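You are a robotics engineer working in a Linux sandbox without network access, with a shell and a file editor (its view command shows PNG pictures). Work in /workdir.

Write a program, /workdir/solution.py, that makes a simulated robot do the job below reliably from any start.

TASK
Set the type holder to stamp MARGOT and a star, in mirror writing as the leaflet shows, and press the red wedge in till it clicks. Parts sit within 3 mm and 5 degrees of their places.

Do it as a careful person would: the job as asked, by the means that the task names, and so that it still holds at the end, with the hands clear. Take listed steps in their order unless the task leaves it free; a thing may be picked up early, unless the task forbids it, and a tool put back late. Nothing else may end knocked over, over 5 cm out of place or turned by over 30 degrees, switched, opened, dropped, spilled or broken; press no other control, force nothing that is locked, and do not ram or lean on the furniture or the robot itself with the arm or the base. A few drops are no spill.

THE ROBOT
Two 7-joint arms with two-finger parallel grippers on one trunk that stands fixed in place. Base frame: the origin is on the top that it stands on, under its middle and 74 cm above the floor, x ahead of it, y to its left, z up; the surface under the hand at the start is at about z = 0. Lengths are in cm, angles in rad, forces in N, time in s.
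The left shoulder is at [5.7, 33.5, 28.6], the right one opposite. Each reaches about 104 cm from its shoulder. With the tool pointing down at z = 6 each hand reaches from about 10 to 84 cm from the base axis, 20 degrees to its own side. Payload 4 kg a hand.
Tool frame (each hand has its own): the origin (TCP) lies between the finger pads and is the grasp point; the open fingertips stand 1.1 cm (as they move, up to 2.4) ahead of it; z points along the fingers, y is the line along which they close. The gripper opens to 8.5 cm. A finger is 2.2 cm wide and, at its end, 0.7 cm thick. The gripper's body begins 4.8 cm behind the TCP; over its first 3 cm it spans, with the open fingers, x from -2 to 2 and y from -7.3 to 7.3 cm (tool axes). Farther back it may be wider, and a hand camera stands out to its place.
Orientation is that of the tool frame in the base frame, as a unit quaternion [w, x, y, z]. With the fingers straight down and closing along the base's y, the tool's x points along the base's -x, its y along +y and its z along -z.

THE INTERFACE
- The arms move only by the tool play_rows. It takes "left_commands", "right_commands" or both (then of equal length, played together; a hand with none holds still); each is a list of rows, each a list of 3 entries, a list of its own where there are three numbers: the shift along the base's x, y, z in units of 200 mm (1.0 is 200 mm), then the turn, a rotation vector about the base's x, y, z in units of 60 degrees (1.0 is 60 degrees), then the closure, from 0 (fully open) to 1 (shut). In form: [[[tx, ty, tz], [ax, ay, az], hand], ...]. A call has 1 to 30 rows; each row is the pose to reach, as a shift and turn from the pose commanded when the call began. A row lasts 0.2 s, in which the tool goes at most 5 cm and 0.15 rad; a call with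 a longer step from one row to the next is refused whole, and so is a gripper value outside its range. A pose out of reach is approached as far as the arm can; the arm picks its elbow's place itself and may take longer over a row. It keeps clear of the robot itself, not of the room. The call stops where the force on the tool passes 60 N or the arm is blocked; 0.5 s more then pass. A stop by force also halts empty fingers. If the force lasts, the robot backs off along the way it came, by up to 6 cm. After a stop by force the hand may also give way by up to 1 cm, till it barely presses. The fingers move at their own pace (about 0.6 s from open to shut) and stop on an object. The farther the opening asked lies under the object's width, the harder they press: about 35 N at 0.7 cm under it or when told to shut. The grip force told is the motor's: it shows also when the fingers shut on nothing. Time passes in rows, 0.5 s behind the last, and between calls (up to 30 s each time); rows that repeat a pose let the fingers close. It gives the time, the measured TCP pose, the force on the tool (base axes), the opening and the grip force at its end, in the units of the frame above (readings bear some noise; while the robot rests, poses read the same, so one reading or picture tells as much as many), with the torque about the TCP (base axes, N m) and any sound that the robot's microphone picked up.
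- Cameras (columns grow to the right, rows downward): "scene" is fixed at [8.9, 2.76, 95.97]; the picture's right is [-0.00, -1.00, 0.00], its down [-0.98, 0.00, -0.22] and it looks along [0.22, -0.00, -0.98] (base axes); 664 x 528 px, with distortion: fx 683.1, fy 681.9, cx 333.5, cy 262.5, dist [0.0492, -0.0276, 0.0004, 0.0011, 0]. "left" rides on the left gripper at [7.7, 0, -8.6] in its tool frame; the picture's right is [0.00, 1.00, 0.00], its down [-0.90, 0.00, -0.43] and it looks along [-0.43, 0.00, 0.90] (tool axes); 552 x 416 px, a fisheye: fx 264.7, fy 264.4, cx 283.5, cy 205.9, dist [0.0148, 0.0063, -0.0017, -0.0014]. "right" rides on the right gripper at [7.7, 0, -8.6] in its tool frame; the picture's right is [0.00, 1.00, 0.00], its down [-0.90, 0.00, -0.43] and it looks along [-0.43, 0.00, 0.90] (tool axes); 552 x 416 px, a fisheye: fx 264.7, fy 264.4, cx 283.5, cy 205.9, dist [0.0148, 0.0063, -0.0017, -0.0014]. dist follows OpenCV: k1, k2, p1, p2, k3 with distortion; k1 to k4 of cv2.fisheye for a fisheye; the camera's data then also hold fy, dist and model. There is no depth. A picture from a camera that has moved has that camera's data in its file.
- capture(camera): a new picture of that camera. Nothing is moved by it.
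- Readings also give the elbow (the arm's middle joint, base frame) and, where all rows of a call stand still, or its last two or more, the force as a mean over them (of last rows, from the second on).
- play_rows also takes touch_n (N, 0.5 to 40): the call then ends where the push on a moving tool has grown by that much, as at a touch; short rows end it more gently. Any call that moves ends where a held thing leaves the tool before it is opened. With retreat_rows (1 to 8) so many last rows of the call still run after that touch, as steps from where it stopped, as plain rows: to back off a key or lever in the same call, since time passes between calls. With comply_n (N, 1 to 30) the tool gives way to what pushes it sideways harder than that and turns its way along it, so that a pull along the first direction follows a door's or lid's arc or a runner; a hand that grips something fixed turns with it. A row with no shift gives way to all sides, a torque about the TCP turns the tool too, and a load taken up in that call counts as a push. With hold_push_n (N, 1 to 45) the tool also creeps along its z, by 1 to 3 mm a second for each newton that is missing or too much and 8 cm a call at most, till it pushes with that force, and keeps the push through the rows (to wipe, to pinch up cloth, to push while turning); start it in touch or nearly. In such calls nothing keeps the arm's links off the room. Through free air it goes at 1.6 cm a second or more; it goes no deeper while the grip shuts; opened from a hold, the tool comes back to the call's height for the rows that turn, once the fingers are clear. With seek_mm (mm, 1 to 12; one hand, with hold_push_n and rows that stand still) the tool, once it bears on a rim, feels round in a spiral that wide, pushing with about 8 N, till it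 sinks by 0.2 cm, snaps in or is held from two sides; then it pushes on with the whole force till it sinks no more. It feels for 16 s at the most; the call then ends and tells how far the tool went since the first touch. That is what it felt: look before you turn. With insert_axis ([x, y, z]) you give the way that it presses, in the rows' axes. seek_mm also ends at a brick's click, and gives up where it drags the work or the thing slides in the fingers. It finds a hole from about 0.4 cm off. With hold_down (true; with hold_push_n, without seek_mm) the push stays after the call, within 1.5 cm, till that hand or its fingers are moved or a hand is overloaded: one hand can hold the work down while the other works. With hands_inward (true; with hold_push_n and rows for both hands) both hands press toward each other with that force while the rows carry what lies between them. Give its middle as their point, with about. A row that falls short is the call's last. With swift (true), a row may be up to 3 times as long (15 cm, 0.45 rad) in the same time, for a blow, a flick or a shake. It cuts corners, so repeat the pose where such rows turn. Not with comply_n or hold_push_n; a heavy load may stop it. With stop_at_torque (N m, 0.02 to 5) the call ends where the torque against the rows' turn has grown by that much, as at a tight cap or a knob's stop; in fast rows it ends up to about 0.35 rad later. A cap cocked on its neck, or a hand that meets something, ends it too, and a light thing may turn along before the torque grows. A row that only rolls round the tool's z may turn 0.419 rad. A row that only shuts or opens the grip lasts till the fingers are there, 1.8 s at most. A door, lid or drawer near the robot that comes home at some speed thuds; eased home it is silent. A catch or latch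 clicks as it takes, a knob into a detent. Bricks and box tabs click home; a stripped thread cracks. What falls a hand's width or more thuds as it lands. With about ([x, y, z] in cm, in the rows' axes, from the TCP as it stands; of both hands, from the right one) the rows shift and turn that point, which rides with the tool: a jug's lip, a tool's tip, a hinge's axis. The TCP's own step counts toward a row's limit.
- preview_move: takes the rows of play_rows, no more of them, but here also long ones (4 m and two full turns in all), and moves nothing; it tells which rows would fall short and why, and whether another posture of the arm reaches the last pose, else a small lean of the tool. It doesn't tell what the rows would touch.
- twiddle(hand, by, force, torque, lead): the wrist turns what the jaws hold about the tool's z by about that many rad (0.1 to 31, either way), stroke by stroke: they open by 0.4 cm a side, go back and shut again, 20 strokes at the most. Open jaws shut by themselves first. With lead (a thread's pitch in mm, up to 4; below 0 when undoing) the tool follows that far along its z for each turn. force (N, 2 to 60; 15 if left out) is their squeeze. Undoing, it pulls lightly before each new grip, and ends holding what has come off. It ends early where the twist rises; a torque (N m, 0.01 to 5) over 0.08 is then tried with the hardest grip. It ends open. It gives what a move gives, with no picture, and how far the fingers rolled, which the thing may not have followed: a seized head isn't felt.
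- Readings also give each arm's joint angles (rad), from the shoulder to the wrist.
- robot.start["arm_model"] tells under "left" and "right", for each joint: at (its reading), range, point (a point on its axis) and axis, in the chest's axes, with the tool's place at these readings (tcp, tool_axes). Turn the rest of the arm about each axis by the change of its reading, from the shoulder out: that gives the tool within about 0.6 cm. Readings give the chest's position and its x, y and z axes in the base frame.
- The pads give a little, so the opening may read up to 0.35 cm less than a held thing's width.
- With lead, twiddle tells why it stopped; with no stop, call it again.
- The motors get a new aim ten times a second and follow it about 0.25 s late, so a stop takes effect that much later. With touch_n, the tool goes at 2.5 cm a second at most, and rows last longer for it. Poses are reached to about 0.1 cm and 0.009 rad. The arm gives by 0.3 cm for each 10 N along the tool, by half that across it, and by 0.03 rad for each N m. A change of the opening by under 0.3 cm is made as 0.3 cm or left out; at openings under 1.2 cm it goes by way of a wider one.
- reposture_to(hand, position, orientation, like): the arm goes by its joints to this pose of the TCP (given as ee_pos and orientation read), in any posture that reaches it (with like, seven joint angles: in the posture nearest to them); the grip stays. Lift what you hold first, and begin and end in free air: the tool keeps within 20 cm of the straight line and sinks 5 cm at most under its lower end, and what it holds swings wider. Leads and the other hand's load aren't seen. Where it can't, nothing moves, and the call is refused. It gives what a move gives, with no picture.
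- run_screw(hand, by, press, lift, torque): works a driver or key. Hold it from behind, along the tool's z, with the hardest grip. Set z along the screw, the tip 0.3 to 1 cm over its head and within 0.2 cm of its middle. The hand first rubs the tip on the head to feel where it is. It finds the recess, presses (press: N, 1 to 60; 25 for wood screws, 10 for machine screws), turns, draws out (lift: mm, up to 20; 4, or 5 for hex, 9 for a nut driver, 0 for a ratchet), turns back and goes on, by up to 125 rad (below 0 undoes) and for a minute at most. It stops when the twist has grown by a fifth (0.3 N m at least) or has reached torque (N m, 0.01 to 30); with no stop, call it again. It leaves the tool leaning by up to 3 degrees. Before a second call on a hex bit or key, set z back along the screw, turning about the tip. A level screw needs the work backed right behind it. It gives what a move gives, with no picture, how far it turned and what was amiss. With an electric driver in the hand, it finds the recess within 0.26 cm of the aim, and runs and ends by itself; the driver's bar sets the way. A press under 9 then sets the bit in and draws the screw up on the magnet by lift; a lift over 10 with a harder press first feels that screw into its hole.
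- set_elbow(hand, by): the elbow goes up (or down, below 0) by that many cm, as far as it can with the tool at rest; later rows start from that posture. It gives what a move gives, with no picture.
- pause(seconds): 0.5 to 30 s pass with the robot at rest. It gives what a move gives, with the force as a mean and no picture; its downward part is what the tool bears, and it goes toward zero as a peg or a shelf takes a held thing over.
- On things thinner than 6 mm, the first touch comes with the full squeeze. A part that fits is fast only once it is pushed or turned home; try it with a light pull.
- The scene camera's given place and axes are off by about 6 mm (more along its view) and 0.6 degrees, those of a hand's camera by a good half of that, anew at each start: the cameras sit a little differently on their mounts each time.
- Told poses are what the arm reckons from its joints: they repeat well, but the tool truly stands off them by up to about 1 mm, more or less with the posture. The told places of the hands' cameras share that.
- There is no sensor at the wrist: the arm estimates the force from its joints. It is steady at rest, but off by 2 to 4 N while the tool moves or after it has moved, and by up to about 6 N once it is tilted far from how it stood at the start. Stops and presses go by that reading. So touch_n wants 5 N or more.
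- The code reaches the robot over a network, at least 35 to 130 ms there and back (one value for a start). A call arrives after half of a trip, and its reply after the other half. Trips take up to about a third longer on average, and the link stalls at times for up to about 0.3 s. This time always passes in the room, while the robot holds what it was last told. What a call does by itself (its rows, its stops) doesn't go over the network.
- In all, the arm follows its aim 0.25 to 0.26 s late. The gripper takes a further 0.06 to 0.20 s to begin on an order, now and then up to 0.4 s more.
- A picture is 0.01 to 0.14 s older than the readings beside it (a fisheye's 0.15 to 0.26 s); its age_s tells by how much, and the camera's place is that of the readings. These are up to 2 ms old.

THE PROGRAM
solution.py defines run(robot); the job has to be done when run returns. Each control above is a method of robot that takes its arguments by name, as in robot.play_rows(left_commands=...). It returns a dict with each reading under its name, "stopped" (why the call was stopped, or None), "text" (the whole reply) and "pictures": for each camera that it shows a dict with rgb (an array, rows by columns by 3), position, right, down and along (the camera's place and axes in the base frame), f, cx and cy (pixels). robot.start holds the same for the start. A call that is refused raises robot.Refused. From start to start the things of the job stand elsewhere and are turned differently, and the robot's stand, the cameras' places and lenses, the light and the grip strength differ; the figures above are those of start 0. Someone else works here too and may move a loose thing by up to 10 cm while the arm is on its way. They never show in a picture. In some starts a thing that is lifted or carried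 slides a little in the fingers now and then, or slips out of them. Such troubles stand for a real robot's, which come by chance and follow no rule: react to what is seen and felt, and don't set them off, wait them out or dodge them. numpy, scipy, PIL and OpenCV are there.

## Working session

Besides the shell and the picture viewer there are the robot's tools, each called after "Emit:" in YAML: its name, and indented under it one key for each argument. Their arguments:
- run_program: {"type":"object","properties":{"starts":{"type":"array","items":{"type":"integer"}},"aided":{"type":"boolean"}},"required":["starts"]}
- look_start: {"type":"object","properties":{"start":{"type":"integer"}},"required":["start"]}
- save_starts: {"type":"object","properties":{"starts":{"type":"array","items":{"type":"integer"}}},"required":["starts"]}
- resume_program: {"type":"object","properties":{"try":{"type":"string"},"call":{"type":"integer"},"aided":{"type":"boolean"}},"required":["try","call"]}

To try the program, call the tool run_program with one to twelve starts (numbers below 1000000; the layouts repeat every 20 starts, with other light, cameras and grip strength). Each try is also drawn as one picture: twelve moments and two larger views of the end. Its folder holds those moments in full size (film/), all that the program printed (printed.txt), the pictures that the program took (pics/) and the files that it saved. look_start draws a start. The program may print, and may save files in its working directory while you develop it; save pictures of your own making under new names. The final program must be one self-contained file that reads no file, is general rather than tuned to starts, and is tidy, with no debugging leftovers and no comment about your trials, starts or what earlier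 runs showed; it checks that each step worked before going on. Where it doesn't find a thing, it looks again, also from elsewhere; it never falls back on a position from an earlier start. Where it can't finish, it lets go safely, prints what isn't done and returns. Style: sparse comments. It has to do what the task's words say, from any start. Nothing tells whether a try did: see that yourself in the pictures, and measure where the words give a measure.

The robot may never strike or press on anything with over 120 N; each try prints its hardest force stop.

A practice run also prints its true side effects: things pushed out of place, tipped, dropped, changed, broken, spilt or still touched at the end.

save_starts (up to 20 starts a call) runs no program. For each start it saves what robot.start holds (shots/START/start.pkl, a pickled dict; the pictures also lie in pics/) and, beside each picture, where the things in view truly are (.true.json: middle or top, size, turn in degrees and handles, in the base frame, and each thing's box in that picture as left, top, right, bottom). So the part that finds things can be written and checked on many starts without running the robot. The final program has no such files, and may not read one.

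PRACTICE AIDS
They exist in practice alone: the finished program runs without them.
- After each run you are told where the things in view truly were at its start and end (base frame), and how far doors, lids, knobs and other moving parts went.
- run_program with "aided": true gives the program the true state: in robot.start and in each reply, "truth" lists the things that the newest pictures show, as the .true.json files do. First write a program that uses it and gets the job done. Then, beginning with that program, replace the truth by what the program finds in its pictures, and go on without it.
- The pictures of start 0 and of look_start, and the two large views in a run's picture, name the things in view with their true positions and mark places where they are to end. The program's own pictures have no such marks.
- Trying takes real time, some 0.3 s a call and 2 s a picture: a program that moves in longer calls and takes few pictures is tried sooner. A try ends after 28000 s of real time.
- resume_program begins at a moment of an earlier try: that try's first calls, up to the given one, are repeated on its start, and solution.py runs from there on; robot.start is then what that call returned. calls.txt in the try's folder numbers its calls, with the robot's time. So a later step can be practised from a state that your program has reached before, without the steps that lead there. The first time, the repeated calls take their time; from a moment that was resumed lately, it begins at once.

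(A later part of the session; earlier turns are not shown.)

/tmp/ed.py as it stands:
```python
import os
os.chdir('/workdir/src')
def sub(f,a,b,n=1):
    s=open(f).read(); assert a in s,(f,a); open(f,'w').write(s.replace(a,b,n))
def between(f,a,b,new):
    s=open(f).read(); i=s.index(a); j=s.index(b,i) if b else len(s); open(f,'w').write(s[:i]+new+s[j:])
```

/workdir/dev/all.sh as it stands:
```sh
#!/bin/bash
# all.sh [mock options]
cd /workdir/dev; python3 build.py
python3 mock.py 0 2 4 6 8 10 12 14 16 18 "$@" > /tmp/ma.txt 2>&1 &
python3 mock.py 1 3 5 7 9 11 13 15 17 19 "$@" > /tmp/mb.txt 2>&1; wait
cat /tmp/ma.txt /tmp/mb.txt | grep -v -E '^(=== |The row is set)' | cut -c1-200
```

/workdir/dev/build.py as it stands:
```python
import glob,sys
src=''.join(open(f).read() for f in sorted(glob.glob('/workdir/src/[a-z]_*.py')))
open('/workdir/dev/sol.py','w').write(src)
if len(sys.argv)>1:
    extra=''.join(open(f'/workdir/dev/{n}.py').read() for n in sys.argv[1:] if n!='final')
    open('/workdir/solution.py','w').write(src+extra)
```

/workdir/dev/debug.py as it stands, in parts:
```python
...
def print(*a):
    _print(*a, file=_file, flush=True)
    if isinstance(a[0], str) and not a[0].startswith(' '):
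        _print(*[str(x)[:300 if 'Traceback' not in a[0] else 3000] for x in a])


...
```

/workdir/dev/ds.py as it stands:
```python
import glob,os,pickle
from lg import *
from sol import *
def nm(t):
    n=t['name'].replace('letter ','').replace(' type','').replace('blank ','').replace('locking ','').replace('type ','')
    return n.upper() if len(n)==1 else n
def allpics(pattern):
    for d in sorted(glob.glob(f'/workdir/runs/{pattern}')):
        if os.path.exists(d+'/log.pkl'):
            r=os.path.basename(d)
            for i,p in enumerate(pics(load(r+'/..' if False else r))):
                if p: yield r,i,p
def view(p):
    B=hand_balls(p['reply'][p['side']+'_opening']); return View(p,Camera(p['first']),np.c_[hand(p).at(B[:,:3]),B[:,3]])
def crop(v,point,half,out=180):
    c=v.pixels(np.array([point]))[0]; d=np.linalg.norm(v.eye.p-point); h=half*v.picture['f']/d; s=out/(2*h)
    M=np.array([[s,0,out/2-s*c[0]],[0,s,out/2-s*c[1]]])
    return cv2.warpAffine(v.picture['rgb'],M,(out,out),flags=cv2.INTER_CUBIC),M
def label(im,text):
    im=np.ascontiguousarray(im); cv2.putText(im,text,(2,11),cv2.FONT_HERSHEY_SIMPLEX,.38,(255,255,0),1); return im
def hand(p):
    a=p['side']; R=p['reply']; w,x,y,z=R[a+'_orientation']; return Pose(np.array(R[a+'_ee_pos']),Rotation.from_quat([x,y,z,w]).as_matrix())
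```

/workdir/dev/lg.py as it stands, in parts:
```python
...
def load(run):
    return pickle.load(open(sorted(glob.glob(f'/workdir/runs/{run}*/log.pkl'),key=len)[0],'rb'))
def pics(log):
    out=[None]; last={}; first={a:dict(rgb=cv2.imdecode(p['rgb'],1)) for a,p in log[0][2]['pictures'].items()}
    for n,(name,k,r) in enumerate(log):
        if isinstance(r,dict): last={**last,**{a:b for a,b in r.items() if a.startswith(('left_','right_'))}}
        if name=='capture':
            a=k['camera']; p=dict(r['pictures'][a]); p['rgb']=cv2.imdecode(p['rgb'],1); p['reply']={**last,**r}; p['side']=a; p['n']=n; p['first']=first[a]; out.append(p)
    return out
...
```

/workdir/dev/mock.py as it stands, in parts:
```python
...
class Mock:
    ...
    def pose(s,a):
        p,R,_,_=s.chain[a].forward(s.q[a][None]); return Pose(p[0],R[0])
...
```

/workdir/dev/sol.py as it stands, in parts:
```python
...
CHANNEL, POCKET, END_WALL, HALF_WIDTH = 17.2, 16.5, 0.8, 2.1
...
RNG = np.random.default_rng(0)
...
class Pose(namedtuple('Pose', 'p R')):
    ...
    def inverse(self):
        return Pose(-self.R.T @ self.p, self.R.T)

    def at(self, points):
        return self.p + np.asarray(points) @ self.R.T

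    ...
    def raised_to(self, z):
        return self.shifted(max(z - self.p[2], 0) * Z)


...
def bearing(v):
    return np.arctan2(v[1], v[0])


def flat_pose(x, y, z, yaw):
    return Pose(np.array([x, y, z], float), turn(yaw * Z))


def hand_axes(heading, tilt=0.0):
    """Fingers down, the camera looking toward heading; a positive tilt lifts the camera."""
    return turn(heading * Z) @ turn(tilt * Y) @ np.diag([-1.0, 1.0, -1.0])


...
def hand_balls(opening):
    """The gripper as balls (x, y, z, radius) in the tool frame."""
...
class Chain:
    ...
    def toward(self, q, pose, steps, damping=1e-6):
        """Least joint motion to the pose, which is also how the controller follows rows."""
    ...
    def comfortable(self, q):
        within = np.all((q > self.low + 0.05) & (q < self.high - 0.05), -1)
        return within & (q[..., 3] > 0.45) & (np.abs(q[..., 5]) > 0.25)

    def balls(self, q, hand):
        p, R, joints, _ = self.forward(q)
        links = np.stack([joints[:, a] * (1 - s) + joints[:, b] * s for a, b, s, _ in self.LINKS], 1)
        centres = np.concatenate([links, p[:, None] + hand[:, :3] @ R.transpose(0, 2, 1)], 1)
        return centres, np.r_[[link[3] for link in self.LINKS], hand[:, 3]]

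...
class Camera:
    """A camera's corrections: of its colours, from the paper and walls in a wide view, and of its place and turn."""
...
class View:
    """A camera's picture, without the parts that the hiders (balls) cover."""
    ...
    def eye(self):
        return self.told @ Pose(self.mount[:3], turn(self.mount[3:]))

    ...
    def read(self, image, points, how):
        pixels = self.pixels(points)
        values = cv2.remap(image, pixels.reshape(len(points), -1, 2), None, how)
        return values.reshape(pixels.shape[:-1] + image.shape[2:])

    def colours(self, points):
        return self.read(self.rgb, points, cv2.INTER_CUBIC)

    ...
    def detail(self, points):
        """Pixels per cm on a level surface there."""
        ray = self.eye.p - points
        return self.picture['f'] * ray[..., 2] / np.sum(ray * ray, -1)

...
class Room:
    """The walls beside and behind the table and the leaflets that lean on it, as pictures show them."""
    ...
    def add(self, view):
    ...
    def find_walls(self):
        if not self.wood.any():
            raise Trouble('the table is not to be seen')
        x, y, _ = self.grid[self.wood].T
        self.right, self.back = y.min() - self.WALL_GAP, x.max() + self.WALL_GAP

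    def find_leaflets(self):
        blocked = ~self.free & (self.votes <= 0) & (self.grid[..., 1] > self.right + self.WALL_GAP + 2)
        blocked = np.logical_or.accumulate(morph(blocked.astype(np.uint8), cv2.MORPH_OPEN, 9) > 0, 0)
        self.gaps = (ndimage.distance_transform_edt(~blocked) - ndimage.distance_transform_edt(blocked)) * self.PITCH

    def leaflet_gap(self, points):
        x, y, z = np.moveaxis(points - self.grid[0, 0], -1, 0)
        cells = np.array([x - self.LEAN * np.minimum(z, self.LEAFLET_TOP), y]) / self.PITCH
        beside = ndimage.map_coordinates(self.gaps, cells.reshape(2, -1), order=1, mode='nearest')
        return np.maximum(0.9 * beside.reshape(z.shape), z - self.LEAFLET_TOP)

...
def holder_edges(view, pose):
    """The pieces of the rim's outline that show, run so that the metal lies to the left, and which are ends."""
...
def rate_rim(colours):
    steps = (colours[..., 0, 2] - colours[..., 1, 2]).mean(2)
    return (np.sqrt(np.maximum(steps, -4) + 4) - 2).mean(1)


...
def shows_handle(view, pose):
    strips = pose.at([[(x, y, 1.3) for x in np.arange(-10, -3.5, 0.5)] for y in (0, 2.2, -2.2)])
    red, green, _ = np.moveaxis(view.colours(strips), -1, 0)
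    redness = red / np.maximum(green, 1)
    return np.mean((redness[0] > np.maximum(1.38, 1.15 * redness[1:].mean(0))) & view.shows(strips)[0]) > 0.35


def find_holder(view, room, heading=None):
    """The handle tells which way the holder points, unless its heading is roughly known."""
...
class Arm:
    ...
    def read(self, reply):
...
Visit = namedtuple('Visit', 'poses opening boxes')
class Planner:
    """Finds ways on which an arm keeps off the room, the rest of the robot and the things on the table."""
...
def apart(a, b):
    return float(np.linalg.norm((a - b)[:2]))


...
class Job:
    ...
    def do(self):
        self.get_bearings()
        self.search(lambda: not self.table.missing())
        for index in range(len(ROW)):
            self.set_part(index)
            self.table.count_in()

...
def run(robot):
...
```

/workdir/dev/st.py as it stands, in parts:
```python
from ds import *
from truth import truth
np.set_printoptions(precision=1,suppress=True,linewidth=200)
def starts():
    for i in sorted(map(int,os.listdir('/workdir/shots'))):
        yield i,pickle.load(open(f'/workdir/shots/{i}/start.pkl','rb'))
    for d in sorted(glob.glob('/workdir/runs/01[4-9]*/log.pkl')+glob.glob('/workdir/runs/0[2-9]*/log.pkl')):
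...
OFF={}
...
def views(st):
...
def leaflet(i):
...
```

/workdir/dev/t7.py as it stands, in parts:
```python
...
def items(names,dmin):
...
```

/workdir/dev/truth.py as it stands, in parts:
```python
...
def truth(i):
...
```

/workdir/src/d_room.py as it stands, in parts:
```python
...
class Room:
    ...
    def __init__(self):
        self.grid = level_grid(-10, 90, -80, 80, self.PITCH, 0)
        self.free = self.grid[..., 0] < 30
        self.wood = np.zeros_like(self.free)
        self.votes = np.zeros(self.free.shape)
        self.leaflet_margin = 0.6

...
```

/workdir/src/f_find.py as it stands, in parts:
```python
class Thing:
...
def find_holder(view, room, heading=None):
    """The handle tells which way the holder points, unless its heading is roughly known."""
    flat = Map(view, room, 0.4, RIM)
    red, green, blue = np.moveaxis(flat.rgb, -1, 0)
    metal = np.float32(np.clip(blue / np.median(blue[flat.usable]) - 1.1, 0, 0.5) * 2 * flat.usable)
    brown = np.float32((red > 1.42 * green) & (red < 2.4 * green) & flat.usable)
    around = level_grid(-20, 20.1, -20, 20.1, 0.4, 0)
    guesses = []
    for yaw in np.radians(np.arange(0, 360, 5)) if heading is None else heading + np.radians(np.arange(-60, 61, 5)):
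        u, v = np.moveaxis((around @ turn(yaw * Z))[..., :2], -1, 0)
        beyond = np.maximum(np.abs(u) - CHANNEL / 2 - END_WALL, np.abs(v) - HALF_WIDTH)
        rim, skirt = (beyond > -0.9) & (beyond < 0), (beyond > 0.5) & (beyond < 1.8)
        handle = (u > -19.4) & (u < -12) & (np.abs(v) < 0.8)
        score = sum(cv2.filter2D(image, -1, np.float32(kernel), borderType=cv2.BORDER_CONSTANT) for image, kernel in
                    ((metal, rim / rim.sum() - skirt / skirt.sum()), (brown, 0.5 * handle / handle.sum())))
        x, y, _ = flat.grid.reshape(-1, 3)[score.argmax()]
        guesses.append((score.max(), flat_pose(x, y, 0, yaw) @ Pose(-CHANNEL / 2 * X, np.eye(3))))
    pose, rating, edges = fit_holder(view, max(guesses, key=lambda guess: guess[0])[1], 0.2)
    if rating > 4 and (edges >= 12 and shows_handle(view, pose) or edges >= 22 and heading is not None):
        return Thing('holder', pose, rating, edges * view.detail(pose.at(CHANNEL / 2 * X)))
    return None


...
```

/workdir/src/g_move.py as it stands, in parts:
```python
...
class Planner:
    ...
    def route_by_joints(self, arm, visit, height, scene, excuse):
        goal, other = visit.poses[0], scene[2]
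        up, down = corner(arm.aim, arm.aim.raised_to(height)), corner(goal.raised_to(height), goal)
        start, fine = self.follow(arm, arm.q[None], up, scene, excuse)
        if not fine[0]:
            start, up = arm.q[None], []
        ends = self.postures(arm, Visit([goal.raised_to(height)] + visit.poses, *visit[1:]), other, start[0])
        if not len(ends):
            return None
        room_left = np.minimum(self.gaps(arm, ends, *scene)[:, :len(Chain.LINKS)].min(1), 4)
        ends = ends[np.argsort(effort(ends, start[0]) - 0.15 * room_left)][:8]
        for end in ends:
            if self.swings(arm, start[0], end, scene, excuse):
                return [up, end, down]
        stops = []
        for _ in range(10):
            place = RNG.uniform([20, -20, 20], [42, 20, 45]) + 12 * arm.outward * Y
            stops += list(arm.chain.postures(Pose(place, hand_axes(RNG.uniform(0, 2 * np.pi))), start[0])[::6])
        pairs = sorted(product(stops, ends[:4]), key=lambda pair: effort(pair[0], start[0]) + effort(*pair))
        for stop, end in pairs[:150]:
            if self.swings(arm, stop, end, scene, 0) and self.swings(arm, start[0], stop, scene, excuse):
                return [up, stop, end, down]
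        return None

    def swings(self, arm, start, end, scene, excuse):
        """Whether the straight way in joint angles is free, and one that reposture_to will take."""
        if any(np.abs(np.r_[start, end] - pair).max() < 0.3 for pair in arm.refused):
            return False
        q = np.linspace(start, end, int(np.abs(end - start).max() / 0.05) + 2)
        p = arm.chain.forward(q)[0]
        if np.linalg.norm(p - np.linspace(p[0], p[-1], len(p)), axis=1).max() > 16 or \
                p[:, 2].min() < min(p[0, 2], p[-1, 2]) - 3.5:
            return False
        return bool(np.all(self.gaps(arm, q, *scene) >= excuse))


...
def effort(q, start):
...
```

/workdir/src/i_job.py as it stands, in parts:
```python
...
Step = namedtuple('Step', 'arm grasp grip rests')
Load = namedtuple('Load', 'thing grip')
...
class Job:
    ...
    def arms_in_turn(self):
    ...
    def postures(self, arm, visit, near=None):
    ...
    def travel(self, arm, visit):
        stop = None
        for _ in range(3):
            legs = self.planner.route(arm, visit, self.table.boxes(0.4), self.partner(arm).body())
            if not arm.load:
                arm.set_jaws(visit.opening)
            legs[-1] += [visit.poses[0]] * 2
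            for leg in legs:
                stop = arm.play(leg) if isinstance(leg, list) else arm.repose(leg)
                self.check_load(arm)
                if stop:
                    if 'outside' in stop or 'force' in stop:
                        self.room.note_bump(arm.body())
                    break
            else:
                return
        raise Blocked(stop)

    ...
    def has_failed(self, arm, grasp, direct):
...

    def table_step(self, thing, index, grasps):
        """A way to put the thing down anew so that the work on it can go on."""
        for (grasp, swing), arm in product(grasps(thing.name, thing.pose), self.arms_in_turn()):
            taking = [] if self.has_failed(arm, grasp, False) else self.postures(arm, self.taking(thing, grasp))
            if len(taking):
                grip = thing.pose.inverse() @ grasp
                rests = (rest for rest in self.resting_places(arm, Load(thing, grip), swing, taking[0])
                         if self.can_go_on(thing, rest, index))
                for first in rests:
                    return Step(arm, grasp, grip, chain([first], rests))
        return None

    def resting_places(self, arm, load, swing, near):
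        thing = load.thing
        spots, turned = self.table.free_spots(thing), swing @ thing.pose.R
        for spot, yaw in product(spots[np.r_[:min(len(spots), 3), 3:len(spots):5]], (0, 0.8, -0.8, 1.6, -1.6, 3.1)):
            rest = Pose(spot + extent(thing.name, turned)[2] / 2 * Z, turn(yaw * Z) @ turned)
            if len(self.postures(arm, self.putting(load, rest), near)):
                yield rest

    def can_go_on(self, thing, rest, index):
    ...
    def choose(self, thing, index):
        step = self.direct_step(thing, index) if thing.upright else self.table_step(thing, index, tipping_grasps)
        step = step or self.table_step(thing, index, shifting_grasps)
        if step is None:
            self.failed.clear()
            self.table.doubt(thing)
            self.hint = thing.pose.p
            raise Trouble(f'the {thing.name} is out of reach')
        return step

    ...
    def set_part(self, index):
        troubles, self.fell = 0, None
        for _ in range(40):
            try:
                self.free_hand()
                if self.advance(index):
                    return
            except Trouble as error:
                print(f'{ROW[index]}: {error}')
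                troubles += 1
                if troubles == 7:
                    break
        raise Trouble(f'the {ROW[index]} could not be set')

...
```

View /workdir/dev/a.png

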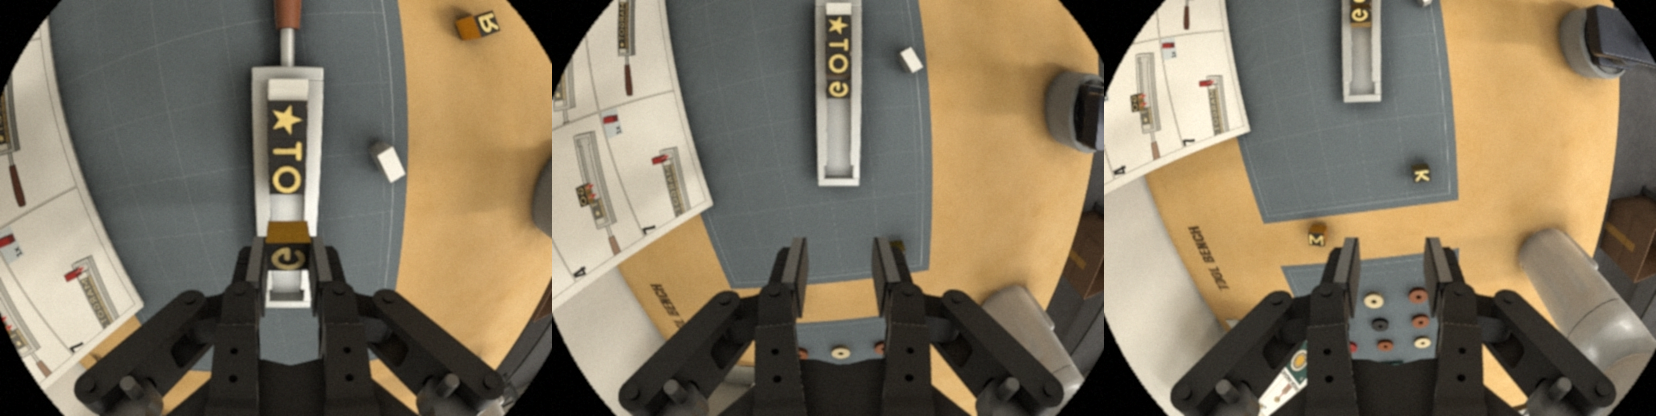

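```bash
cd /workdir/dev; ls ../runs/021_start163/pics | head -8 | tr '\n' ' '; cat > t45.py <<'E'
from st import *
import json
np.set_printoptions(precision=2)
def pic(n):
    p=json.load(open(f'/workdir/runs/021_start163/pics/{n}.json')); p['rgb']=cv2.imread(f'/workdir/runs/021_start163/pics/{n}.png')[:,:,::-1].copy(); p.setdefault('model','x'); return p
st=pickle.load(open('/workdir/shots/3/start.pkl','rb')); room=Room()
for v in views(st): room.add(v)
room.find_walls(); room.find_leaflets()
print([t for t in truth(3) if nm(t)=='holder'][0])
cam=Camera(st['pictures']['right']); cam.gains[:]=1
for n in ('195_right','197_right'):
    p=pic(n); told=Pose(np.array(p['position']),np.stack([p[k] for k in ('right','down','along')],1))
    H=told@Pose(np.array([7.7,0,-8.6]),np.array([[0,1,0],[-.9,0,-.43],[-.43,0,.9]]).T).inverse(); B=hand_balls(3.4)
    v=View(p,cam,np.c_[H.at(B[:,:3]),B[:,3]])
    for rep in range(3):
        h=find_holder(v,room,np.radians(82))
        print(n,h and (h.pose.p,np.degrees(bearing(h.pose.R[:,0])),h.rating,h.detail,h.detail/v.detail(h.pose.at(CHANNEL/2*X))))
E
python3 t45.py
```

```text
000_left.json 000_left.png 000_right.json 000_right.png 000_scene.json 000_scene.png 010_left.json 010_left.png {'name': 'type holder', 'centre': [29.8, -7.8, 1.0], 'size': [29.3, 4.2, 2.0], 'yaw': 82.0, 'tilt': 0, 'foot_top_z': [0.0, 2.0], 'box': [236, 259, 369, 352]}
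195_right (array([ 29.23, -10.8 ,   0.  ]), np.float64(82.30748134713798), 6.89407205581665, np.float64(244.41905357910997), np.float64(25.0))
195_right (array([ 29.23, -10.81,   0.  ]), np.float64(82.30493231973091), 6.894155502319336, np.float64(244.41919572285116), np.float64(25.0))
195_right (array([ 29.23, -10.81,   0.  ]), np.float64(82.30525408496995), 6.893135070800781, np.float64(244.41912955047127), np.float64(25.0))
197_right (array([48.33, -9.91,  0.  ]), np.float64(91.50126824877428), 4.185774326324463, np.float64(144.79901160664454), np.float64(25.0))
197_right (array([48.33, -9.9 ,  0.  ]), np.float64(91.50779209453212), 4.18626070022583, np.float64(144.79515188949435), np.float64(25.0))
197_right (array([48.34, -9.91,  0.  ]), np.float64(91.53597896029112), 4.187047958374023, np.float64(144.77815157679004), np.float64(25.0))
```

```bash
cd /workdir/dev; cat > t46.py <<'E'
import sys,os
os.environ['OMP_NUM_THREADS']='1'; os.environ['OPENBLAS_NUM_THREADS']='1'
from st import *
import sol
cv2.setNumThreads(1)
out=[]; last=[None]; f=sol.fit_holder
def g(*a):
    last[0]=f(*a); return last[0]
sol.fit_holder=g
runs=sorted(glob.glob('/workdir/runs/015*/log.pkl')+glob.glob('/workdir/runs/02*/log.pkl'))
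for d in runs[int(sys.argv[1])::2]:
    r=d.split('/')[-2]; i=int(r.split('start')[1]); log=load(r); st=dict(log[0][2]); st['pictures']={a:dict(p,rgb=cv2.imdecode(p['rgb'],1)) for a,p in st['pictures'].items()}
    room=Room()
    for v in views(st): room.add(v)
    room.find_walls(); room.find_leaflets()
    t=[t for t in truth(i%20) if nm(t)=='holder'][0]; H=flat_pose(*t['centre'][:2],0,np.radians(t['yaw']))@Pose(-3.35*X,np.eye(3))
    for k,p in list(enumerate(pics(log)))[1:90]:
        v=view(p)
        if v.eye.p[2]<20 and k%3: continue
        for heading in (None,np.radians(t['yaw'])):
            ok=sol.find_holder(v,room,heading) is not None; pose,rating,edges=last[0]
            if rating<3: continue
            pairs,ends=holder_edges(v,pose); side=pairs[...,1].mean((1,2))>0
            rs=[float(rate_rim(v.colours(pose.at(pairs[m])[None]))[0]) if m.any() else np.nan for m in (~ends&side,~ends&~side)]
            good=max(apart(pose.at(u*X),H.at(u*X)) for u in (0,17))<1.5
            out.append((r,k,heading is not None,ok,good,rating,edges,min(rs),shows_handle(v,pose),room.leaflet_gap(pose.at([(x,y,0) for x in (0,8,17) for y in (-2,2)])).min(),v.eye.p[2]))
pickle.dump(out,open(f'/tmp/h{sys.argv[1]}.pkl','wb'))
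E
time (python3 t46.py 0 & python3 t46.py 1; wait); python3 - <<'E'
import pickle,numpy as np
np.set_printoptions(precision=2,suppress=True,linewidth=200)
D=pickle.load(open('/tmp/h0.pkl','rb'))+pickle.load(open('/tmp/h1.pkl','rb'))
A=np.array([d[2:] for d in D],float)
T=A[(A[:,1]>0)&(A[:,2]>0)]; print('true accepted',len(T)); print(np.nanpercentile(T[:,3:],[0,1,5,50],axis=0))
print('false, rating>3.5:')
for d in D:
    if not d[4] and d[5]>3.5: print(d[:4],np.array(d[5:],float))
E
```

```text
true accepted 587
[[ 4.   12.   -2.    0.    3.16 11.28]
 [ 4.07 12.    3.1   0.    3.39 16.05]
 [ 4.38 13.    3.97  0.    5.94 17.52]
 [ 5.85 26.    5.74  1.   12.11 24.04]]
false, rating>3.5:
('015_start125', 30, False, False) [ 3.65 14.    1.17  0.   -2.31 17.84]
('015_start125', 30, True, False) [ 3.65 14.    1.22  0.   -2.3  17.84]
('015_start129', 24, False, False) [ 3.55 15.    1.47  0.   -2.68 17.85]
('015_start129', 48, True, False) [ 3.78 19.    3.29  0.    6.24 18.05]
('015_start136', 11, False, False) [ 3.66 30.    4.33  0.    8.62 27.01]
('020_start125', 30, False, False) [ 3.59 14.    0.91  0.   -2.4  17.86]
('020_start125', 30, True, False) [ 3.59 14.    0.9   0.   -2.38 17.86]
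('020_start148', 24, False, False) [ 4.64 25.    4.62  0.   10.24 18.15]
('020_start148', 27, False, False) [ 4.92 27.    4.84  0.   10.25 18.1 ]
('020_start154', 42, False, False) [ 5.81 16.    6.13  0.    9.3  18.14]
('020_start157', 15, False, False) [ 7.75 24.    7.95  0.   11.89 17.58]
('021_start160', 15, False, False) [ 4.79 25.    4.74  0.   11.44 32.03]
('021_start160', 19, False, False) [ 6.76 17.    6.45  0.   11.91 27.02]
('021_start160', 60, False, False) [ 4.19 30.    4.    0.   11.5  17.02]
('021_start162', 7, False, False) [ 6.05 25.    5.85  0.   11.85 32.11]
('021_start162', 45, False, False) [ 6.5  30.    7.    0.   11.43 16.01]
('021_start167', 1, False, False) [ 4.5  23.    4.39  0.   11.89 33.98]
('021_start167', 3, False, False) [ 5.01 22.    4.93  0.   11.8  24.04]
('021_start167', 7, False, False) [ 5.65 30.    5.21  0.   11.77 32.09]
('021_start167', 27, False, False) [ 6.47 20.    6.    0.   11.93 17.55]
('021_start167', 33, False, False) [ 4.36 17.    4.16  0.   11.6  17.86]
('015_start127', 1, False, False) [ 5.83 21.    4.83  0.   11.58 34.06]
('015_start127', 3, False, False) [ 6.32 21.    6.2   0.   11.06 24.05]
('015_start127', 12, False, False) [ 7.35 21.    7.21  0.   11.11 23.95]
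('015_start127', 24, False, False) [ 4.72 25.    5.76  0.   11.56 18.08]
('015_start127', 30, False, False) [ 6.32 25.    5.6   0.   11.23 18.14]
('015_start127', 33, False, False) [ 6.02 23.    5.31  0.   11.22 18.16]
('020_start140', 42, False, False) [ 6.09 30.    6.4   0.   12.87 17.  ]
('020_start150', 1, False, False) [ 7.41 23.    7.18  0.   12.53 34.03]
('020_start150', 9, False, False) [ 6.84 21.    6.55  0.   13.3  24.01]
('020_start155', 24, False, False) [ 5.31 29.    5.54  0.    8.41 18.19]
('020_start155', 30, False, False) [ 6.42 30.    6.15  0.    8.34 17.88]
('020_start155', 33, True, False) [ 3.62  9.   -0.13  0.   -0.93 17.05]
('021_start161', 45, False, False) [ 4.6   8.    4.57  1.   14.55 17.  ]
('021_start161', 45, True, False) [ 4.64  9.    4.52  1.   14.7  17.  ]
('021_start165', 39, False, False) [ 4.27 14.    1.29  0.   -2.41 17.87]
('021_start165', 39, True, False) [ 4.27 14.    1.29  0.   -2.39 17.87]
('021_start165', 66, False, False) [ 4.07 26.    6.54  0.   12.44 33.99]
('021_start165', 67, False, False) [ 3.8  30.    0.29  0.   -3.51 34.01]
('021_start165', 67, True, False) [ 3.8  30.    0.28  0.   -3.5  34.01]
('021_start165', 84, False, False) [ 8.16 30.    8.84  0.   12.64 34.18]
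('021_start168', 9, False, False) [ 5.21 25.    4.86  0.   10.39 17.77]
('021_start168', 19, False, False) [ 4.43 30.    7.02  0.   10.13 27.05]
('021_start168', 20, False, False) [ 7.98 26.    7.71  0.   10.04 32.01]
('021_start168', 33, False, False) [ 6.26 25.    6.17  0.   10.18 18.18]
real	3m48.642s
user	6m23.418s
sys	0m0.834s
```

```bash
cd /workdir/src; cat > /tmp/e3.py <<'E'
exec(open('/tmp/ed.py').read())
f='f_find.py'
sub(f,"""    if rating > 4 and (edges >= 12 and shows_handle(view, pose) or edges >= 22 and heading is not None):
        return Thing('holder', pose, rating, edges * view.detail(pose.at(CHANNEL / 2 * X)))
""","""    on_leaflet = room.leaflet_gap(pose.at(list(product((0, CHANNEL), (-HALF_WIDTH, HALF_WIDTH), [0])))).min() < -1
    directed = edges >= 12 and shows_handle(view, pose) or edges >= 22 and heading is not None
    if rating > 4 and directed and not on_leaflet:
        return Thing('holder', pose, rating, edges * view.detail(pose.at(CHANNEL / 2 * X)))
""")
f='i_job.py'
between(f,"    def table_step(","    def resting_places(",'''    def table_step(self, thing, index, grasps):
        """A way to put the thing down anew so that the work on it can go on."""
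        for arm, grasp, swing, posture in islice(self.usable_grasps(thing, grasps), 6):
            grip = thing.pose.inverse() @ grasp
            rests = (rest for rest in self.resting_places(arm, Load(thing, grip), swing, posture)
                     if self.can_go_on(thing, rest, index))
            first = next(rests, None)
            if first:
                return Step(arm, grasp, grip, chain([first], rests))
        return None

    def usable_grasps(self, thing, grasps):
        for (grasp, swing), arm in product(grasps(thing.name, thing.pose), self.arms_in_turn()):
            taking = [] if self.has_failed(arm, grasp, False) else self.postures(arm, self.taking(thing, grasp))
            if len(taking):
                yield arm, grasp, swing, taking[0]

''')
E
python3 /tmp/e3.py; cd ../dev; python3 build.py; python3 t45.py | tail -2;  (python3 mock.py 3 13 --slip 0.15 --push 0.02 > /tmp/ma.txt 2>&1 &  python3 mock.py 10 14 --slip 0.15 --push 0.02 > /tmp/mb.txt 2>&1; wait); cat /tmp/ma.txt /tmp/mb.txt | cut -c1-200
```

```text
197_right None
197_right None
=== start 3
   [mock 60] moved: spacer to [30.2 11.9  1.1]
   [mock 83] slip: T at [36.9  8.8  1.3] up [ 0. -0.  1.]
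T: the part has slipped
T: the part has slipped
T: the held thing left the tool
R: the part has slipped
M: the part has slipped
   [mock 231] moved: spacer to [22.9 12.   1.1]
   [mock 281] slip: spacer at [30.2 -3.5  3.1] up [ 0. -0.  1.]
spacer: the part has slipped
wedge: the part has slipped
The row is set and the wedge has clicked.
RESULT 3 OK clock 646 calls 411 pics 75 reposes 14 cpu 80 hits 0
=== start 13
   [mock 40] slip: star at [36.   1.1  3.3] up [-0.  0.  1.]
star: the part has slipped
star: the part has slipped
wedge: there is no free way
wedge: there is no free way
wedge: the part has slipped
wedge: there is no free way
wedge: the part has slipped
wedge: there is no free way
wedge: there is no free way
Not set: wedge (the wedge could not be set).
RESULT 13 FAIL [('wedge', array([-12.15,  17.31,  -0.5 ]), array([-0.92, -0.  ,  0.  ]))] False clock 487 calls 336 pics 65 reposes 9 cpu 71 hits 0
=== start 10
   [mock 61] slip: T at [ 19.7 -25.5   1.3] up [-0. -0.  1.]
T: the part has slipped
O: the part has slipped
   [mock 99] HIT leaflet: -0.3 ball 40
The row is set and the wedge has clicked.
RESULT 10 OK clock 409 calls 256 pics 54 reposes 5 cpu 55 hits 1
=== start 14
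   [mock 33] slip: star at [26.8 -1.6  3.1] up [-0. -1.  0.]
star: the part has slipped
star: the part has slipped
   [mock 72] moved: R to [26.7 22.4  1.2]
star: the star is out of reach
star: the star is out of reach
star: the star is out of reach
star: the star is out of reach
star: the star is out of reach
Not set: star, T, O, G, R, A, M, spacer, wedge (the star could not be set).
RESULT 14 FAIL [('star', array([ 3.72, -4.11, -0.95]), array([0.84, 0.  , 0.  ])), ('T', array([-26.53,  10.4 ,  -0.8 ]), array([-0.95, -0.95,  1.  ]))] False clock 198 calls 131 pics 46 reposes 0 cpu
```

```bash
cd /workdir/dev; cat > t47.py <<'E'
import sys
from mock import *
np.set_printoptions(precision=2,suppress=True,linewidth=200)
i=int(sys.argv[1]); pre=list(map(int,sys.argv[2:]))
m=Mock(i,0,.15,.02)
r=Planner.route
def route(self,arm,visit,boxes,other):
    try: return r(self,arm,visit,boxes,other)
    except Blocked:
        print('NOWAY',m.calls,arm.side,'load',arm.load and arm.load.thing.name,'from',arm.aim.p,arm.aim.R[:,2],'q',arm.q,'to',visit.poses[0].p,visit.poses[0].R[:,2],visit.poses[0].R[:,0])
        pickle.dump((self,arm.chain,arm.q,arm.aim,arm.opening,arm.load and arm.load.grip,arm.outward,visit,boxes,other),open(f'/tmp/noway_{i}_{m.calls}.pkl','wb'))
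        raise
Planner.route=route
c=Job.choose
def ch(self,thing,index):
    try: return c(self,thing,index)
    except Trouble:
        H=self.table.holder.pose.inverse(); print('OUT',thing.name,(H@thing.pose).p,(H@thing.pose).R.round(1).tolist(),[ (p[0],(m.holder.inverse()@p[1]).p) for p in m.parts if p[0]==thing.name],thing.pose.p); raise
Job.choose=ch
ev=m.event
def event(e):
    if 'HIT' in e:
        a=J.arm; c,rr=a.chain.balls(m.q[a.side][None],hand_balls(m.open[a.side])); print(e,m.pose(a.side).p,m.pose(a.side).R[:,2],'model gap',(J.room.leaflet_gap(c[0])-rr)[40],c[0,40],m.leaf.inverse().at(c[0,40]))
    ev(e)
m.event=event
J=Job(m)
try: J.do()
except Trouble as e: print(e)
E
(python3 t47.py 13 > /tmp/ma.txt 2>&1 &  (python3 t47.py 10; python3 t47.py 14) > /tmp/mb.txt 2>&1; wait); cat /tmp/ma.txt /tmp/mb.txt | cut -c1-260
```

```text
   [mock 40] slip: star at [36.   1.1  3.3] up [-0.  0.  1.]
star: the part has slipped
star: the part has slipped
NOWAY 239 right load None from [12.31  3.46  8.4 ] [ 0.  0. -1.] q [ 1.7   0.51  0.41  2.08  2.8  -0.61  2.03] to [20.29  7.38  7.61] [-0.03 -0.5  -0.87] [ 0.05  0.86 -0.5 ]
wedge: there is no free way
NOWAY 252 right load None from [14.33 -2.18  8.4 ] [ 0.  0. -1.] q [ 1.44  0.42  0.17  2.24  3.   -0.5   2.73] to [17.1   6.28  7.61] [ 0.33 -0.37 -0.87] [-0.58  0.64 -0.5 ]
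wedge: there is no free way
wedge: the part has slipped
NOWAY 306 right load None from [12.79 -0.6   8.4 ] [ 0.  0. -1.] q [ 1.75  0.47  0.52  2.21  2.71 -0.56  2.95] to [15.71  7.74  7.61] [ 0.33 -0.37 -0.87] [-0.57  0.65 -0.5 ]
wedge: there is no free way
wedge: the part has slipped
NOWAY 334 right load None from [9.61 0.73 8.4 ] [ 0.  0. -1.] q [ 1.88  0.48  0.56  2.19  2.68 -0.59  2.22] to [13.46  3.12  8.26] [ 0.45 -0.22 -0.87] [-0.77  0.39 -0.5 ]
wedge: there is no free way
NOWAY 334 right load None from [9.61 0.73 8.4 ] [ 0.  0. -1.] q [ 1.88  0.48  0.56  2.19  2.68 -0.59  2.22] to [17.38  1.16  9.32] [ 0.  0. -1.] [0.45 0.89 0.  ]
wedge: there is no free way
the wedge could not be set
   [mock 61] slip: T at [ 19.7 -25.5   1.3] up [-0. -0.  1.]
T: the part has slipped
O: the part has slipped
HIT leaflet: -0.3 ball 40 [ 54.94 -41.67   7.4 ] [-0.  0. -1.] model gap 0.8955019935252269 [ 54.94 -41.67  15.4 ] [ -4.74 -23.85  15.4 ]
   [mock 99] HIT leaflet: -0.3 ball 40
HIT leaflet: -0.3 ball 40 [ 54.94 -41.67   7.4 ] [-0.  0. -1.] model gap 0.8955019935251407 [ 54.94 -41.67  15.4 ] [ -4.74 -23.85  15.4 ]
HIT leaflet: -0.3 ball 40 [ 54.94 -41.67   7.4 ] [-0.  0. -1.] model gap 0.8955019935251496 [ 54.94 -41.67  15.4 ] [ -4.74 -23.85  15.4 ]
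HIT leaflet: -0.2 ball 22 [ 51.55 -40.62  12.99] [-0.11 -0.03 -0.99] model gap 4.6734777743982026 [ 52.42 -40.35  20.94] [ -7.29 -22.58  20.94]
   [mock 33] slip: star at [26.8 -1.6  3.1] up [-0. -1.  0.]
star: the part has slipped
star: the part has slipped
   [mock 72] moved: R to [26.7 22.4  1.2]
OUT star [ 6.07 -4.07  1.1 ] [[0.8, 0.0, -0.6], [0.6, 0.0, 0.8], [0.0, -1.0, 0.0]] [('star', array([ 6.02, -4.11,  1.1 ]))] [22.03 -3.6   1.1 ]
star: the star is out of reach
OUT star [ 6.07 -4.08  1.1 ] [[0.8, 0.0, -0.6], [0.6, 0.0, 0.8], [0.0, -1.0, 0.0]] [('star', array([ 6.02, -4.11,  1.1 ]))] [22.02 -3.6   1.1 ]
star: the star is out of reach
OUT star [ 6.07 -4.08  1.1 ] [[0.8, 0.0, -0.6], [0.6, 0.0, 0.8], [0.0, -1.0, 0.0]] [('star', array([ 6.02, -4.11,  1.1 ]))] [22.02 -3.6   1.1 ]
star: the star is out of reach
OUT star [ 6.07 -4.1   1.1 ] [[0.8, 0.0, -0.6], [0.6, 0.0, 0.8], [0.0, -1.0, 0.0]] [('star', array([ 6.02, -4.11,  1.1 ]))] [22.  -3.6  1.1]
star: the star is out of reach
OUT star [ 6.06 -4.09  1.1 ] [[0.8, 0.0, -0.6], [0.6, 0.0, 0.8], [0.0, -1.0, 0.0]] [('star', array([ 6.02, -4.11,  1.1 ]))] [22.01 -3.59  1.1 ]
star: the star is out of reach
the star could not be set
```

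```bash
cd /workdir/dev; cat > t48.py <<'E'
import glob,types,time
from mock import *
np.set_printoptions(precision=2,suppress=True,linewidth=200)
for f in sorted(glob.glob('/tmp/noway_*.pkl')):
    pl,ch,q,aim,opening,grip,outward,visit,boxes,other=pickle.load(open(f,'rb'))
    arm=types.SimpleNamespace(chain=ch,q=q,aim=aim,opening=opening,load=grip and Load(None,grip),outward=outward,refused=[])
    print(f,'ends',len(pl.postures(arm,visit,other,q)),[len(pl.postures(arm,Visit([visit.poses[0].raised_to(h)]+visit.poses,*visit[1:]),other,q)) for h in (11,15,26,36)], pl.postures(arm,visit,other,q)[:1])
    for place in ((30,0,20),(30,10*outward,25),(32,20*outward,30)):
        a=types.SimpleNamespace(**vars(arm)); v=Visit([Pose(np.array(place,float),hand_axes(bearing(np.cross(aim.R[:,1],Z))))],3.4,[])
        try:
            legs=pl.route(a,v,boxes,other)
        except Blocked: print('  no withdraw',place); continue
        for leg in legs:
            if isinstance(leg,list):
                for p in leg: a.q=ch.toward(a.q[None],p,3)[0][0]
            else: a.q=leg
        a.aim=v.poses[0]; n=0; t=time.time()
        for _ in range(4):
            try: pl.route(a,visit,boxes,other); n+=1
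            except Blocked: pass
        print('  ',place,len(legs),'then ok',n,'/4',round(time.time()-t,1))
E
python3 t48.py
```

```text
/tmp/noway_13_239.pkl ends 24 [21, 17, 13, 0] [[ 0.97  1.04 -0.68  1.32  0.56  1.54 -0.22]]
   (30, 0, 20) 1 then ok 0 /4 7.1
   (30, np.float64(-10.0), 25) 3 then ok 0 /4 7.2
   (32, np.float64(-20.0), 30) 1 then ok 2 /4 3.7
/tmp/noway_13_252.pkl ends 32 [35, 28, 29, 21] [[ 1.33  0.83 -0.36  1.62  0.61  1.25  0.31]]
  no withdraw (30, 0, 20)
  no withdraw (30, np.float64(-10.0), 25)
  no withdraw (32, np.float64(-20.0), 30)
/tmp/noway_13_306.pkl ends 31 [24, 29, 25, 9] [[ 1.56  0.82 -0.02  1.57  0.38  1.19  0.49]]
  no withdraw (30, 0, 20)
  no withdraw (30, np.float64(-10.0), 25)
  no withdraw (32, np.float64(-20.0), 30)
/tmp/noway_13_334.pkl ends 28 [31, 30, 26, 22] [[ 1.1   0.47 -0.2   2.09  0.16  0.6  -0.3 ]]
   (30, 0, 20) 1 then ok 0 /4 8.5
   (30, np.float64(-10.0), 25) 1 then ok 0 /4 8.3
   (32, np.float64(-20.0), 30) 3 then ok 0 /4 8.1
```

```bash
cd /workdir/src; cat > /tmp/e4.py <<'E'
exec(open('/tmp/ed.py').read())
f='g_move.py'
between(f,"""        for end in ends:
            if self.swings""","    def swings(",'''        for end in ends:
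            if self.swings(arm, start[0], end, scene, excuse):
                return [up, end, down]
        stops = self.detour(arm, start[0], ends[:4], scene, excuse)
        return stops and [up, *stops, down]

    def detour(self, arm, start, ends, scene, excuse):
        """Postures that lead from start to one of the ends by way of one or two stops."""
        stops = []
        for _ in range(10):
            place = RNG.uniform([20, -20, 20], [42, 20, 45]) + 12 * arm.outward * Y
            stops += list(arm.chain.postures(Pose(place, hand_axes(RNG.uniform(0, 2 * np.pi))), start)[::6])
        between = np.linspace(start, ends[0], 60) + RNG.normal(0, 0.3, (60, 7))
        stops += list(between[arm.chain.comfortable(between)])
        firsts = [stop for stop in stops if self.swings(arm, start, stop, scene, excuse)]
        lasts = [(stop, ends[effort(ends, stop).argmin()]) for stop in stops]
        lasts = [last for last in lasts if firsts and self.swings(arm, *last, scene, 0)]
        ways = [[first] * (first is not stop) + [stop, end] for first, (stop, end) in product(firsts, lasts)]
        ways.sort(key=lambda way: effort(np.array(way), [start] + way[:-1]).sum() + len(way))
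        return next((way for way in ways[:150] if len(way) == 2 or self.swings(arm, *way[:2], scene, 0)), None)

''')
f='i_job.py'
sub(f,"""            self.failed.clear()
""","""            self.failed.clear()
            self.room.leaflet_margin = max(self.room.leaflet_margin - 0.5, 0.3)
""")
sub(f,"""        for _ in range(40):""","""        for _ in range(50):""")
sub(f,"if troubles == 7:","if troubles == 12:")
sub('d_room.py',"self.leaflet_margin = 0.6","self.leaflet_margin = 1.3")
E
python3 /tmp/e4.py; cd ../dev; python3 build.py; cat > t48.py <<'E'
import glob,types,time
from mock import *
np.set_printoptions(precision=2,suppress=True,linewidth=200)
for f in sorted(glob.glob('/tmp/noway_*.pkl')):
    pl,ch,q,aim,opening,grip,outward,visit,boxes,other=pickle.load(open(f,'rb'))
    arm=types.SimpleNamespace(chain=ch,q=q,aim=aim,opening=opening,load=grip and Load(None,grip),outward=outward,refused=[])
    t=time.time(); r=[]
    for _ in range(4):
        try: r.append(len(pl.route(arm,visit,boxes,other))-2)
        except Blocked: r.append(None)
    print(f,r,round(time.time()-t,1))
E
python3 t48.py
```

```text
/tmp/noway_13_239.pkl [2, 2, 2, 2] 2.2
/tmp/noway_13_252.pkl [2, 2, 2, 2] 1.8
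/tmp/noway_13_306.pkl [2, 2, 2, 2] 2.1
/tmp/noway_13_334.pkl [2, 2, 2, 2] 2.4
```

```bash
cd /workdir/src; python3 - <<'E'
exec(open('/tmp/ed.py').read())
sub('i_job.py',"""        stop = None
        for _ in range(3):""","""        stop = None
        for _ in range(4):""")
E
cd ../dev; timeout 570 ./all.sh --seed 1 2>&1 | tail -40
```

```text
(no output)
```

```bash
sleep 60; pgrep -f mock.py; cat /tmp/ma.txt /tmp/mb.txt | grep -v -E '^(=== |The row is set)' | cut -c1-200
```

```text
RESULT 0 OK clock 258 calls 183 pics 39 reposes 1 cpu 28 hits 0
RESULT 2 OK clock 294 calls 206 pics 42 reposes 7 cpu 33 hits 0
RESULT 4 OK clock 482 calls 278 pics 48 reposes 17 cpu 43 hits 0
star: there is no free way
RESULT 6 OK clock 415 calls 254 pics 47 reposes 8 cpu 43 hits 0
RESULT 8 OK clock 330 calls 203 pics 41 reposes 2 cpu 35 hits 0
M: the holder does not stay put
RESULT 10 OK clock 381 calls 260 pics 68 reposes 5 cpu 50 hits 0
RESULT 12 OK clock 289 calls 199 pics 41 reposes 4 cpu 29 hits 0
RESULT 14 OK clock 325 calls 218 pics 43 reposes 6 cpu 34 hits 0
RESULT 16 OK clock 363 calls 236 pics 48 reposes 9 cpu 40 hits 0
RESULT 18 OK clock 304 calls 207 pics 45 reposes 2 cpu 35 hits 0
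RESULT 1 OK clock 315 calls 209 pics 42 reposes 10 cpu 39 hits 0
RESULT 3 OK clock 401 calls 239 pics 47 reposes 4 cpu 37 hits 0
spacer: the holder does not stay put
spacer: the spacer is out of reach
spacer: the holder does not stay put
spacer: the holder does not stay put
spacer: the holder does not stay put
spacer: the holder does not stay put
spacer: the holder does not stay put
spacer: the holder does not stay put
RESULT 5 OK clock 766 calls 558 pics 176 reposes 9 cpu 132 hits 0
RESULT 7 OK clock 316 calls 208 pics 43 reposes 3 cpu 28 hits 0
```

```bash
cd /workdir/dev; cat > t40.py <<'E'
import sys
from mock import *
i=int(sys.argv[1])
m=Mock(i,1,save=f'/tmp/m{i}'); os.makedirs(m.save,exist_ok=True) if 0 else None
f=sol.fit_holder; log=[]
def g(view,pose,shift):
    r=f(view,pose,shift)
    e=m.holder.inverse()@r[0]; e0=m.holder.inverse()@pose
    log.append(f'fit_holder {m.calls} pic {m.pics-1} rating {r[1]:.2f} edges {r[2]} from {e0.p.round(2)} to {e.p.round(2)} ends {holder_edges(view,pose)[1].sum()}')
    return r
sol.fit_holder=g
th=Job.track_holder; n=[0]
def t(self,view,least):
    r=th(self,view,least); log.append(f'track {r}')
    n[0]+=not r
    if n[0]>2: print('\n'.join(log[-14:])); sys.exit()
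    return r
Job.track_holder=t
run(m)
E
mkdir -p /tmp/m5 /tmp/m10; python3 t40.py 5 > /tmp/a18.txt & python3 t40.py 10 > /tmp/a14.txt; wait; cat /tmp/a18.txt /tmp/a14.txt
```

```text
track True
fit_holder 162 pic 33 rating 4.70 edges 19 from [ 0.05 -0.    0.  ] to [ 0.01 -0.01  0.  ] ends 4
fit_holder 171 pic 35 rating 0.00 edges 0 from [ 0.01 -0.01  0.  ] to [-0.27 -0.01  0.  ] ends 3
fit_holder 171 pic 35 rating 0.17 edges 27 from [17.75 16.04  0.  ] to [17.89 16.59  0.  ] ends 4
fit_holder 173 pic 36 rating 5.06 edges 23 from [-0.05 -0.01  0.  ] to [0.04 0.02 0.  ] ends 3
track False
fit_holder 175 pic 37 rating 0.00 edges 0 from [0.04 0.02 0.  ] to [-0.23  0.    0.  ] ends 3
fit_holder 175 pic 37 rating -0.02 edges 26 from [18.18 16.06  0.  ] to [17.29 16.56  0.  ] ends 4
fit_holder 177 pic 38 rating 5.06 edges 23 from [-0.02 -0.01  0.  ] to [-0.04 -0.01  0.  ] ends 3
track False
fit_holder 179 pic 39 rating 0.00 edges 0 from [-0.04 -0.01  0.  ] to [-0.3  -0.01  0.  ] ends 3
fit_holder 179 pic 39 rating 0.13 edges 27 from [18.1  16.04  0.  ] to [18.2  16.59  0.  ] ends 4
fit_holder 181 pic 40 rating 5.06 edges 23 from [-0.1  -0.01  0.  ] to [-0.    0.01  0.  ] ends 3
track False
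fit_holder 99 pic 23 rating 4.91 edges 17 from [-0.01  0.    0.  ] to [-0.    0.01  0.  ] ends 3
track True
fit_holder 106 pic 24 rating 4.94 edges 23 from [0.03 0.01 0.  ] to [-0.02  0.01  0.  ] ends 4
fit_holder 114 pic 26 rating 4.94 edges 13 from [-0.02  0.01  0.  ] to [0. 0. 0.] ends 3
track True
fit_holder 121 pic 27 rating 4.93 edges 20 from [0.03 0.   0.  ] to [-0.01  0.01  0.  ] ends 4
fit_holder 129 pic 29 rating 0.00 edges 0 from [-0.01  0.01  0.  ] to [-0.49 -0.01  0.  ] ends 4
fit_holder 129 pic 29 rating 0.00 edges 0 from [17.12 -0.5   0.  ] to [ 1.671e+01 -1.000e-02  0.000e+00] ends 4
fit_holder 131 pic 30 rating 4.98 edges 25 from [-0.4   0.04  0.  ] to [-0.  0.  0.] ends 3
track False
fit_holder 133 pic 31 rating 0.00 edges 0 from [-0.  0.  0.] to [-0.49 -0.01  0.  ] ends 4
fit_holder 133 pic 31 rating 0.00 edges 0 from [17.12 -0.51  0.  ] to [ 1.671e+01 -1.000e-02  0.000e+00] ends 4
fit_holder 135 pic 32 rating 4.98 edges 25 from [ 0.49 -0.02  0.  ] to [-0.   -0.01  0.  ] ends 3
track False
```

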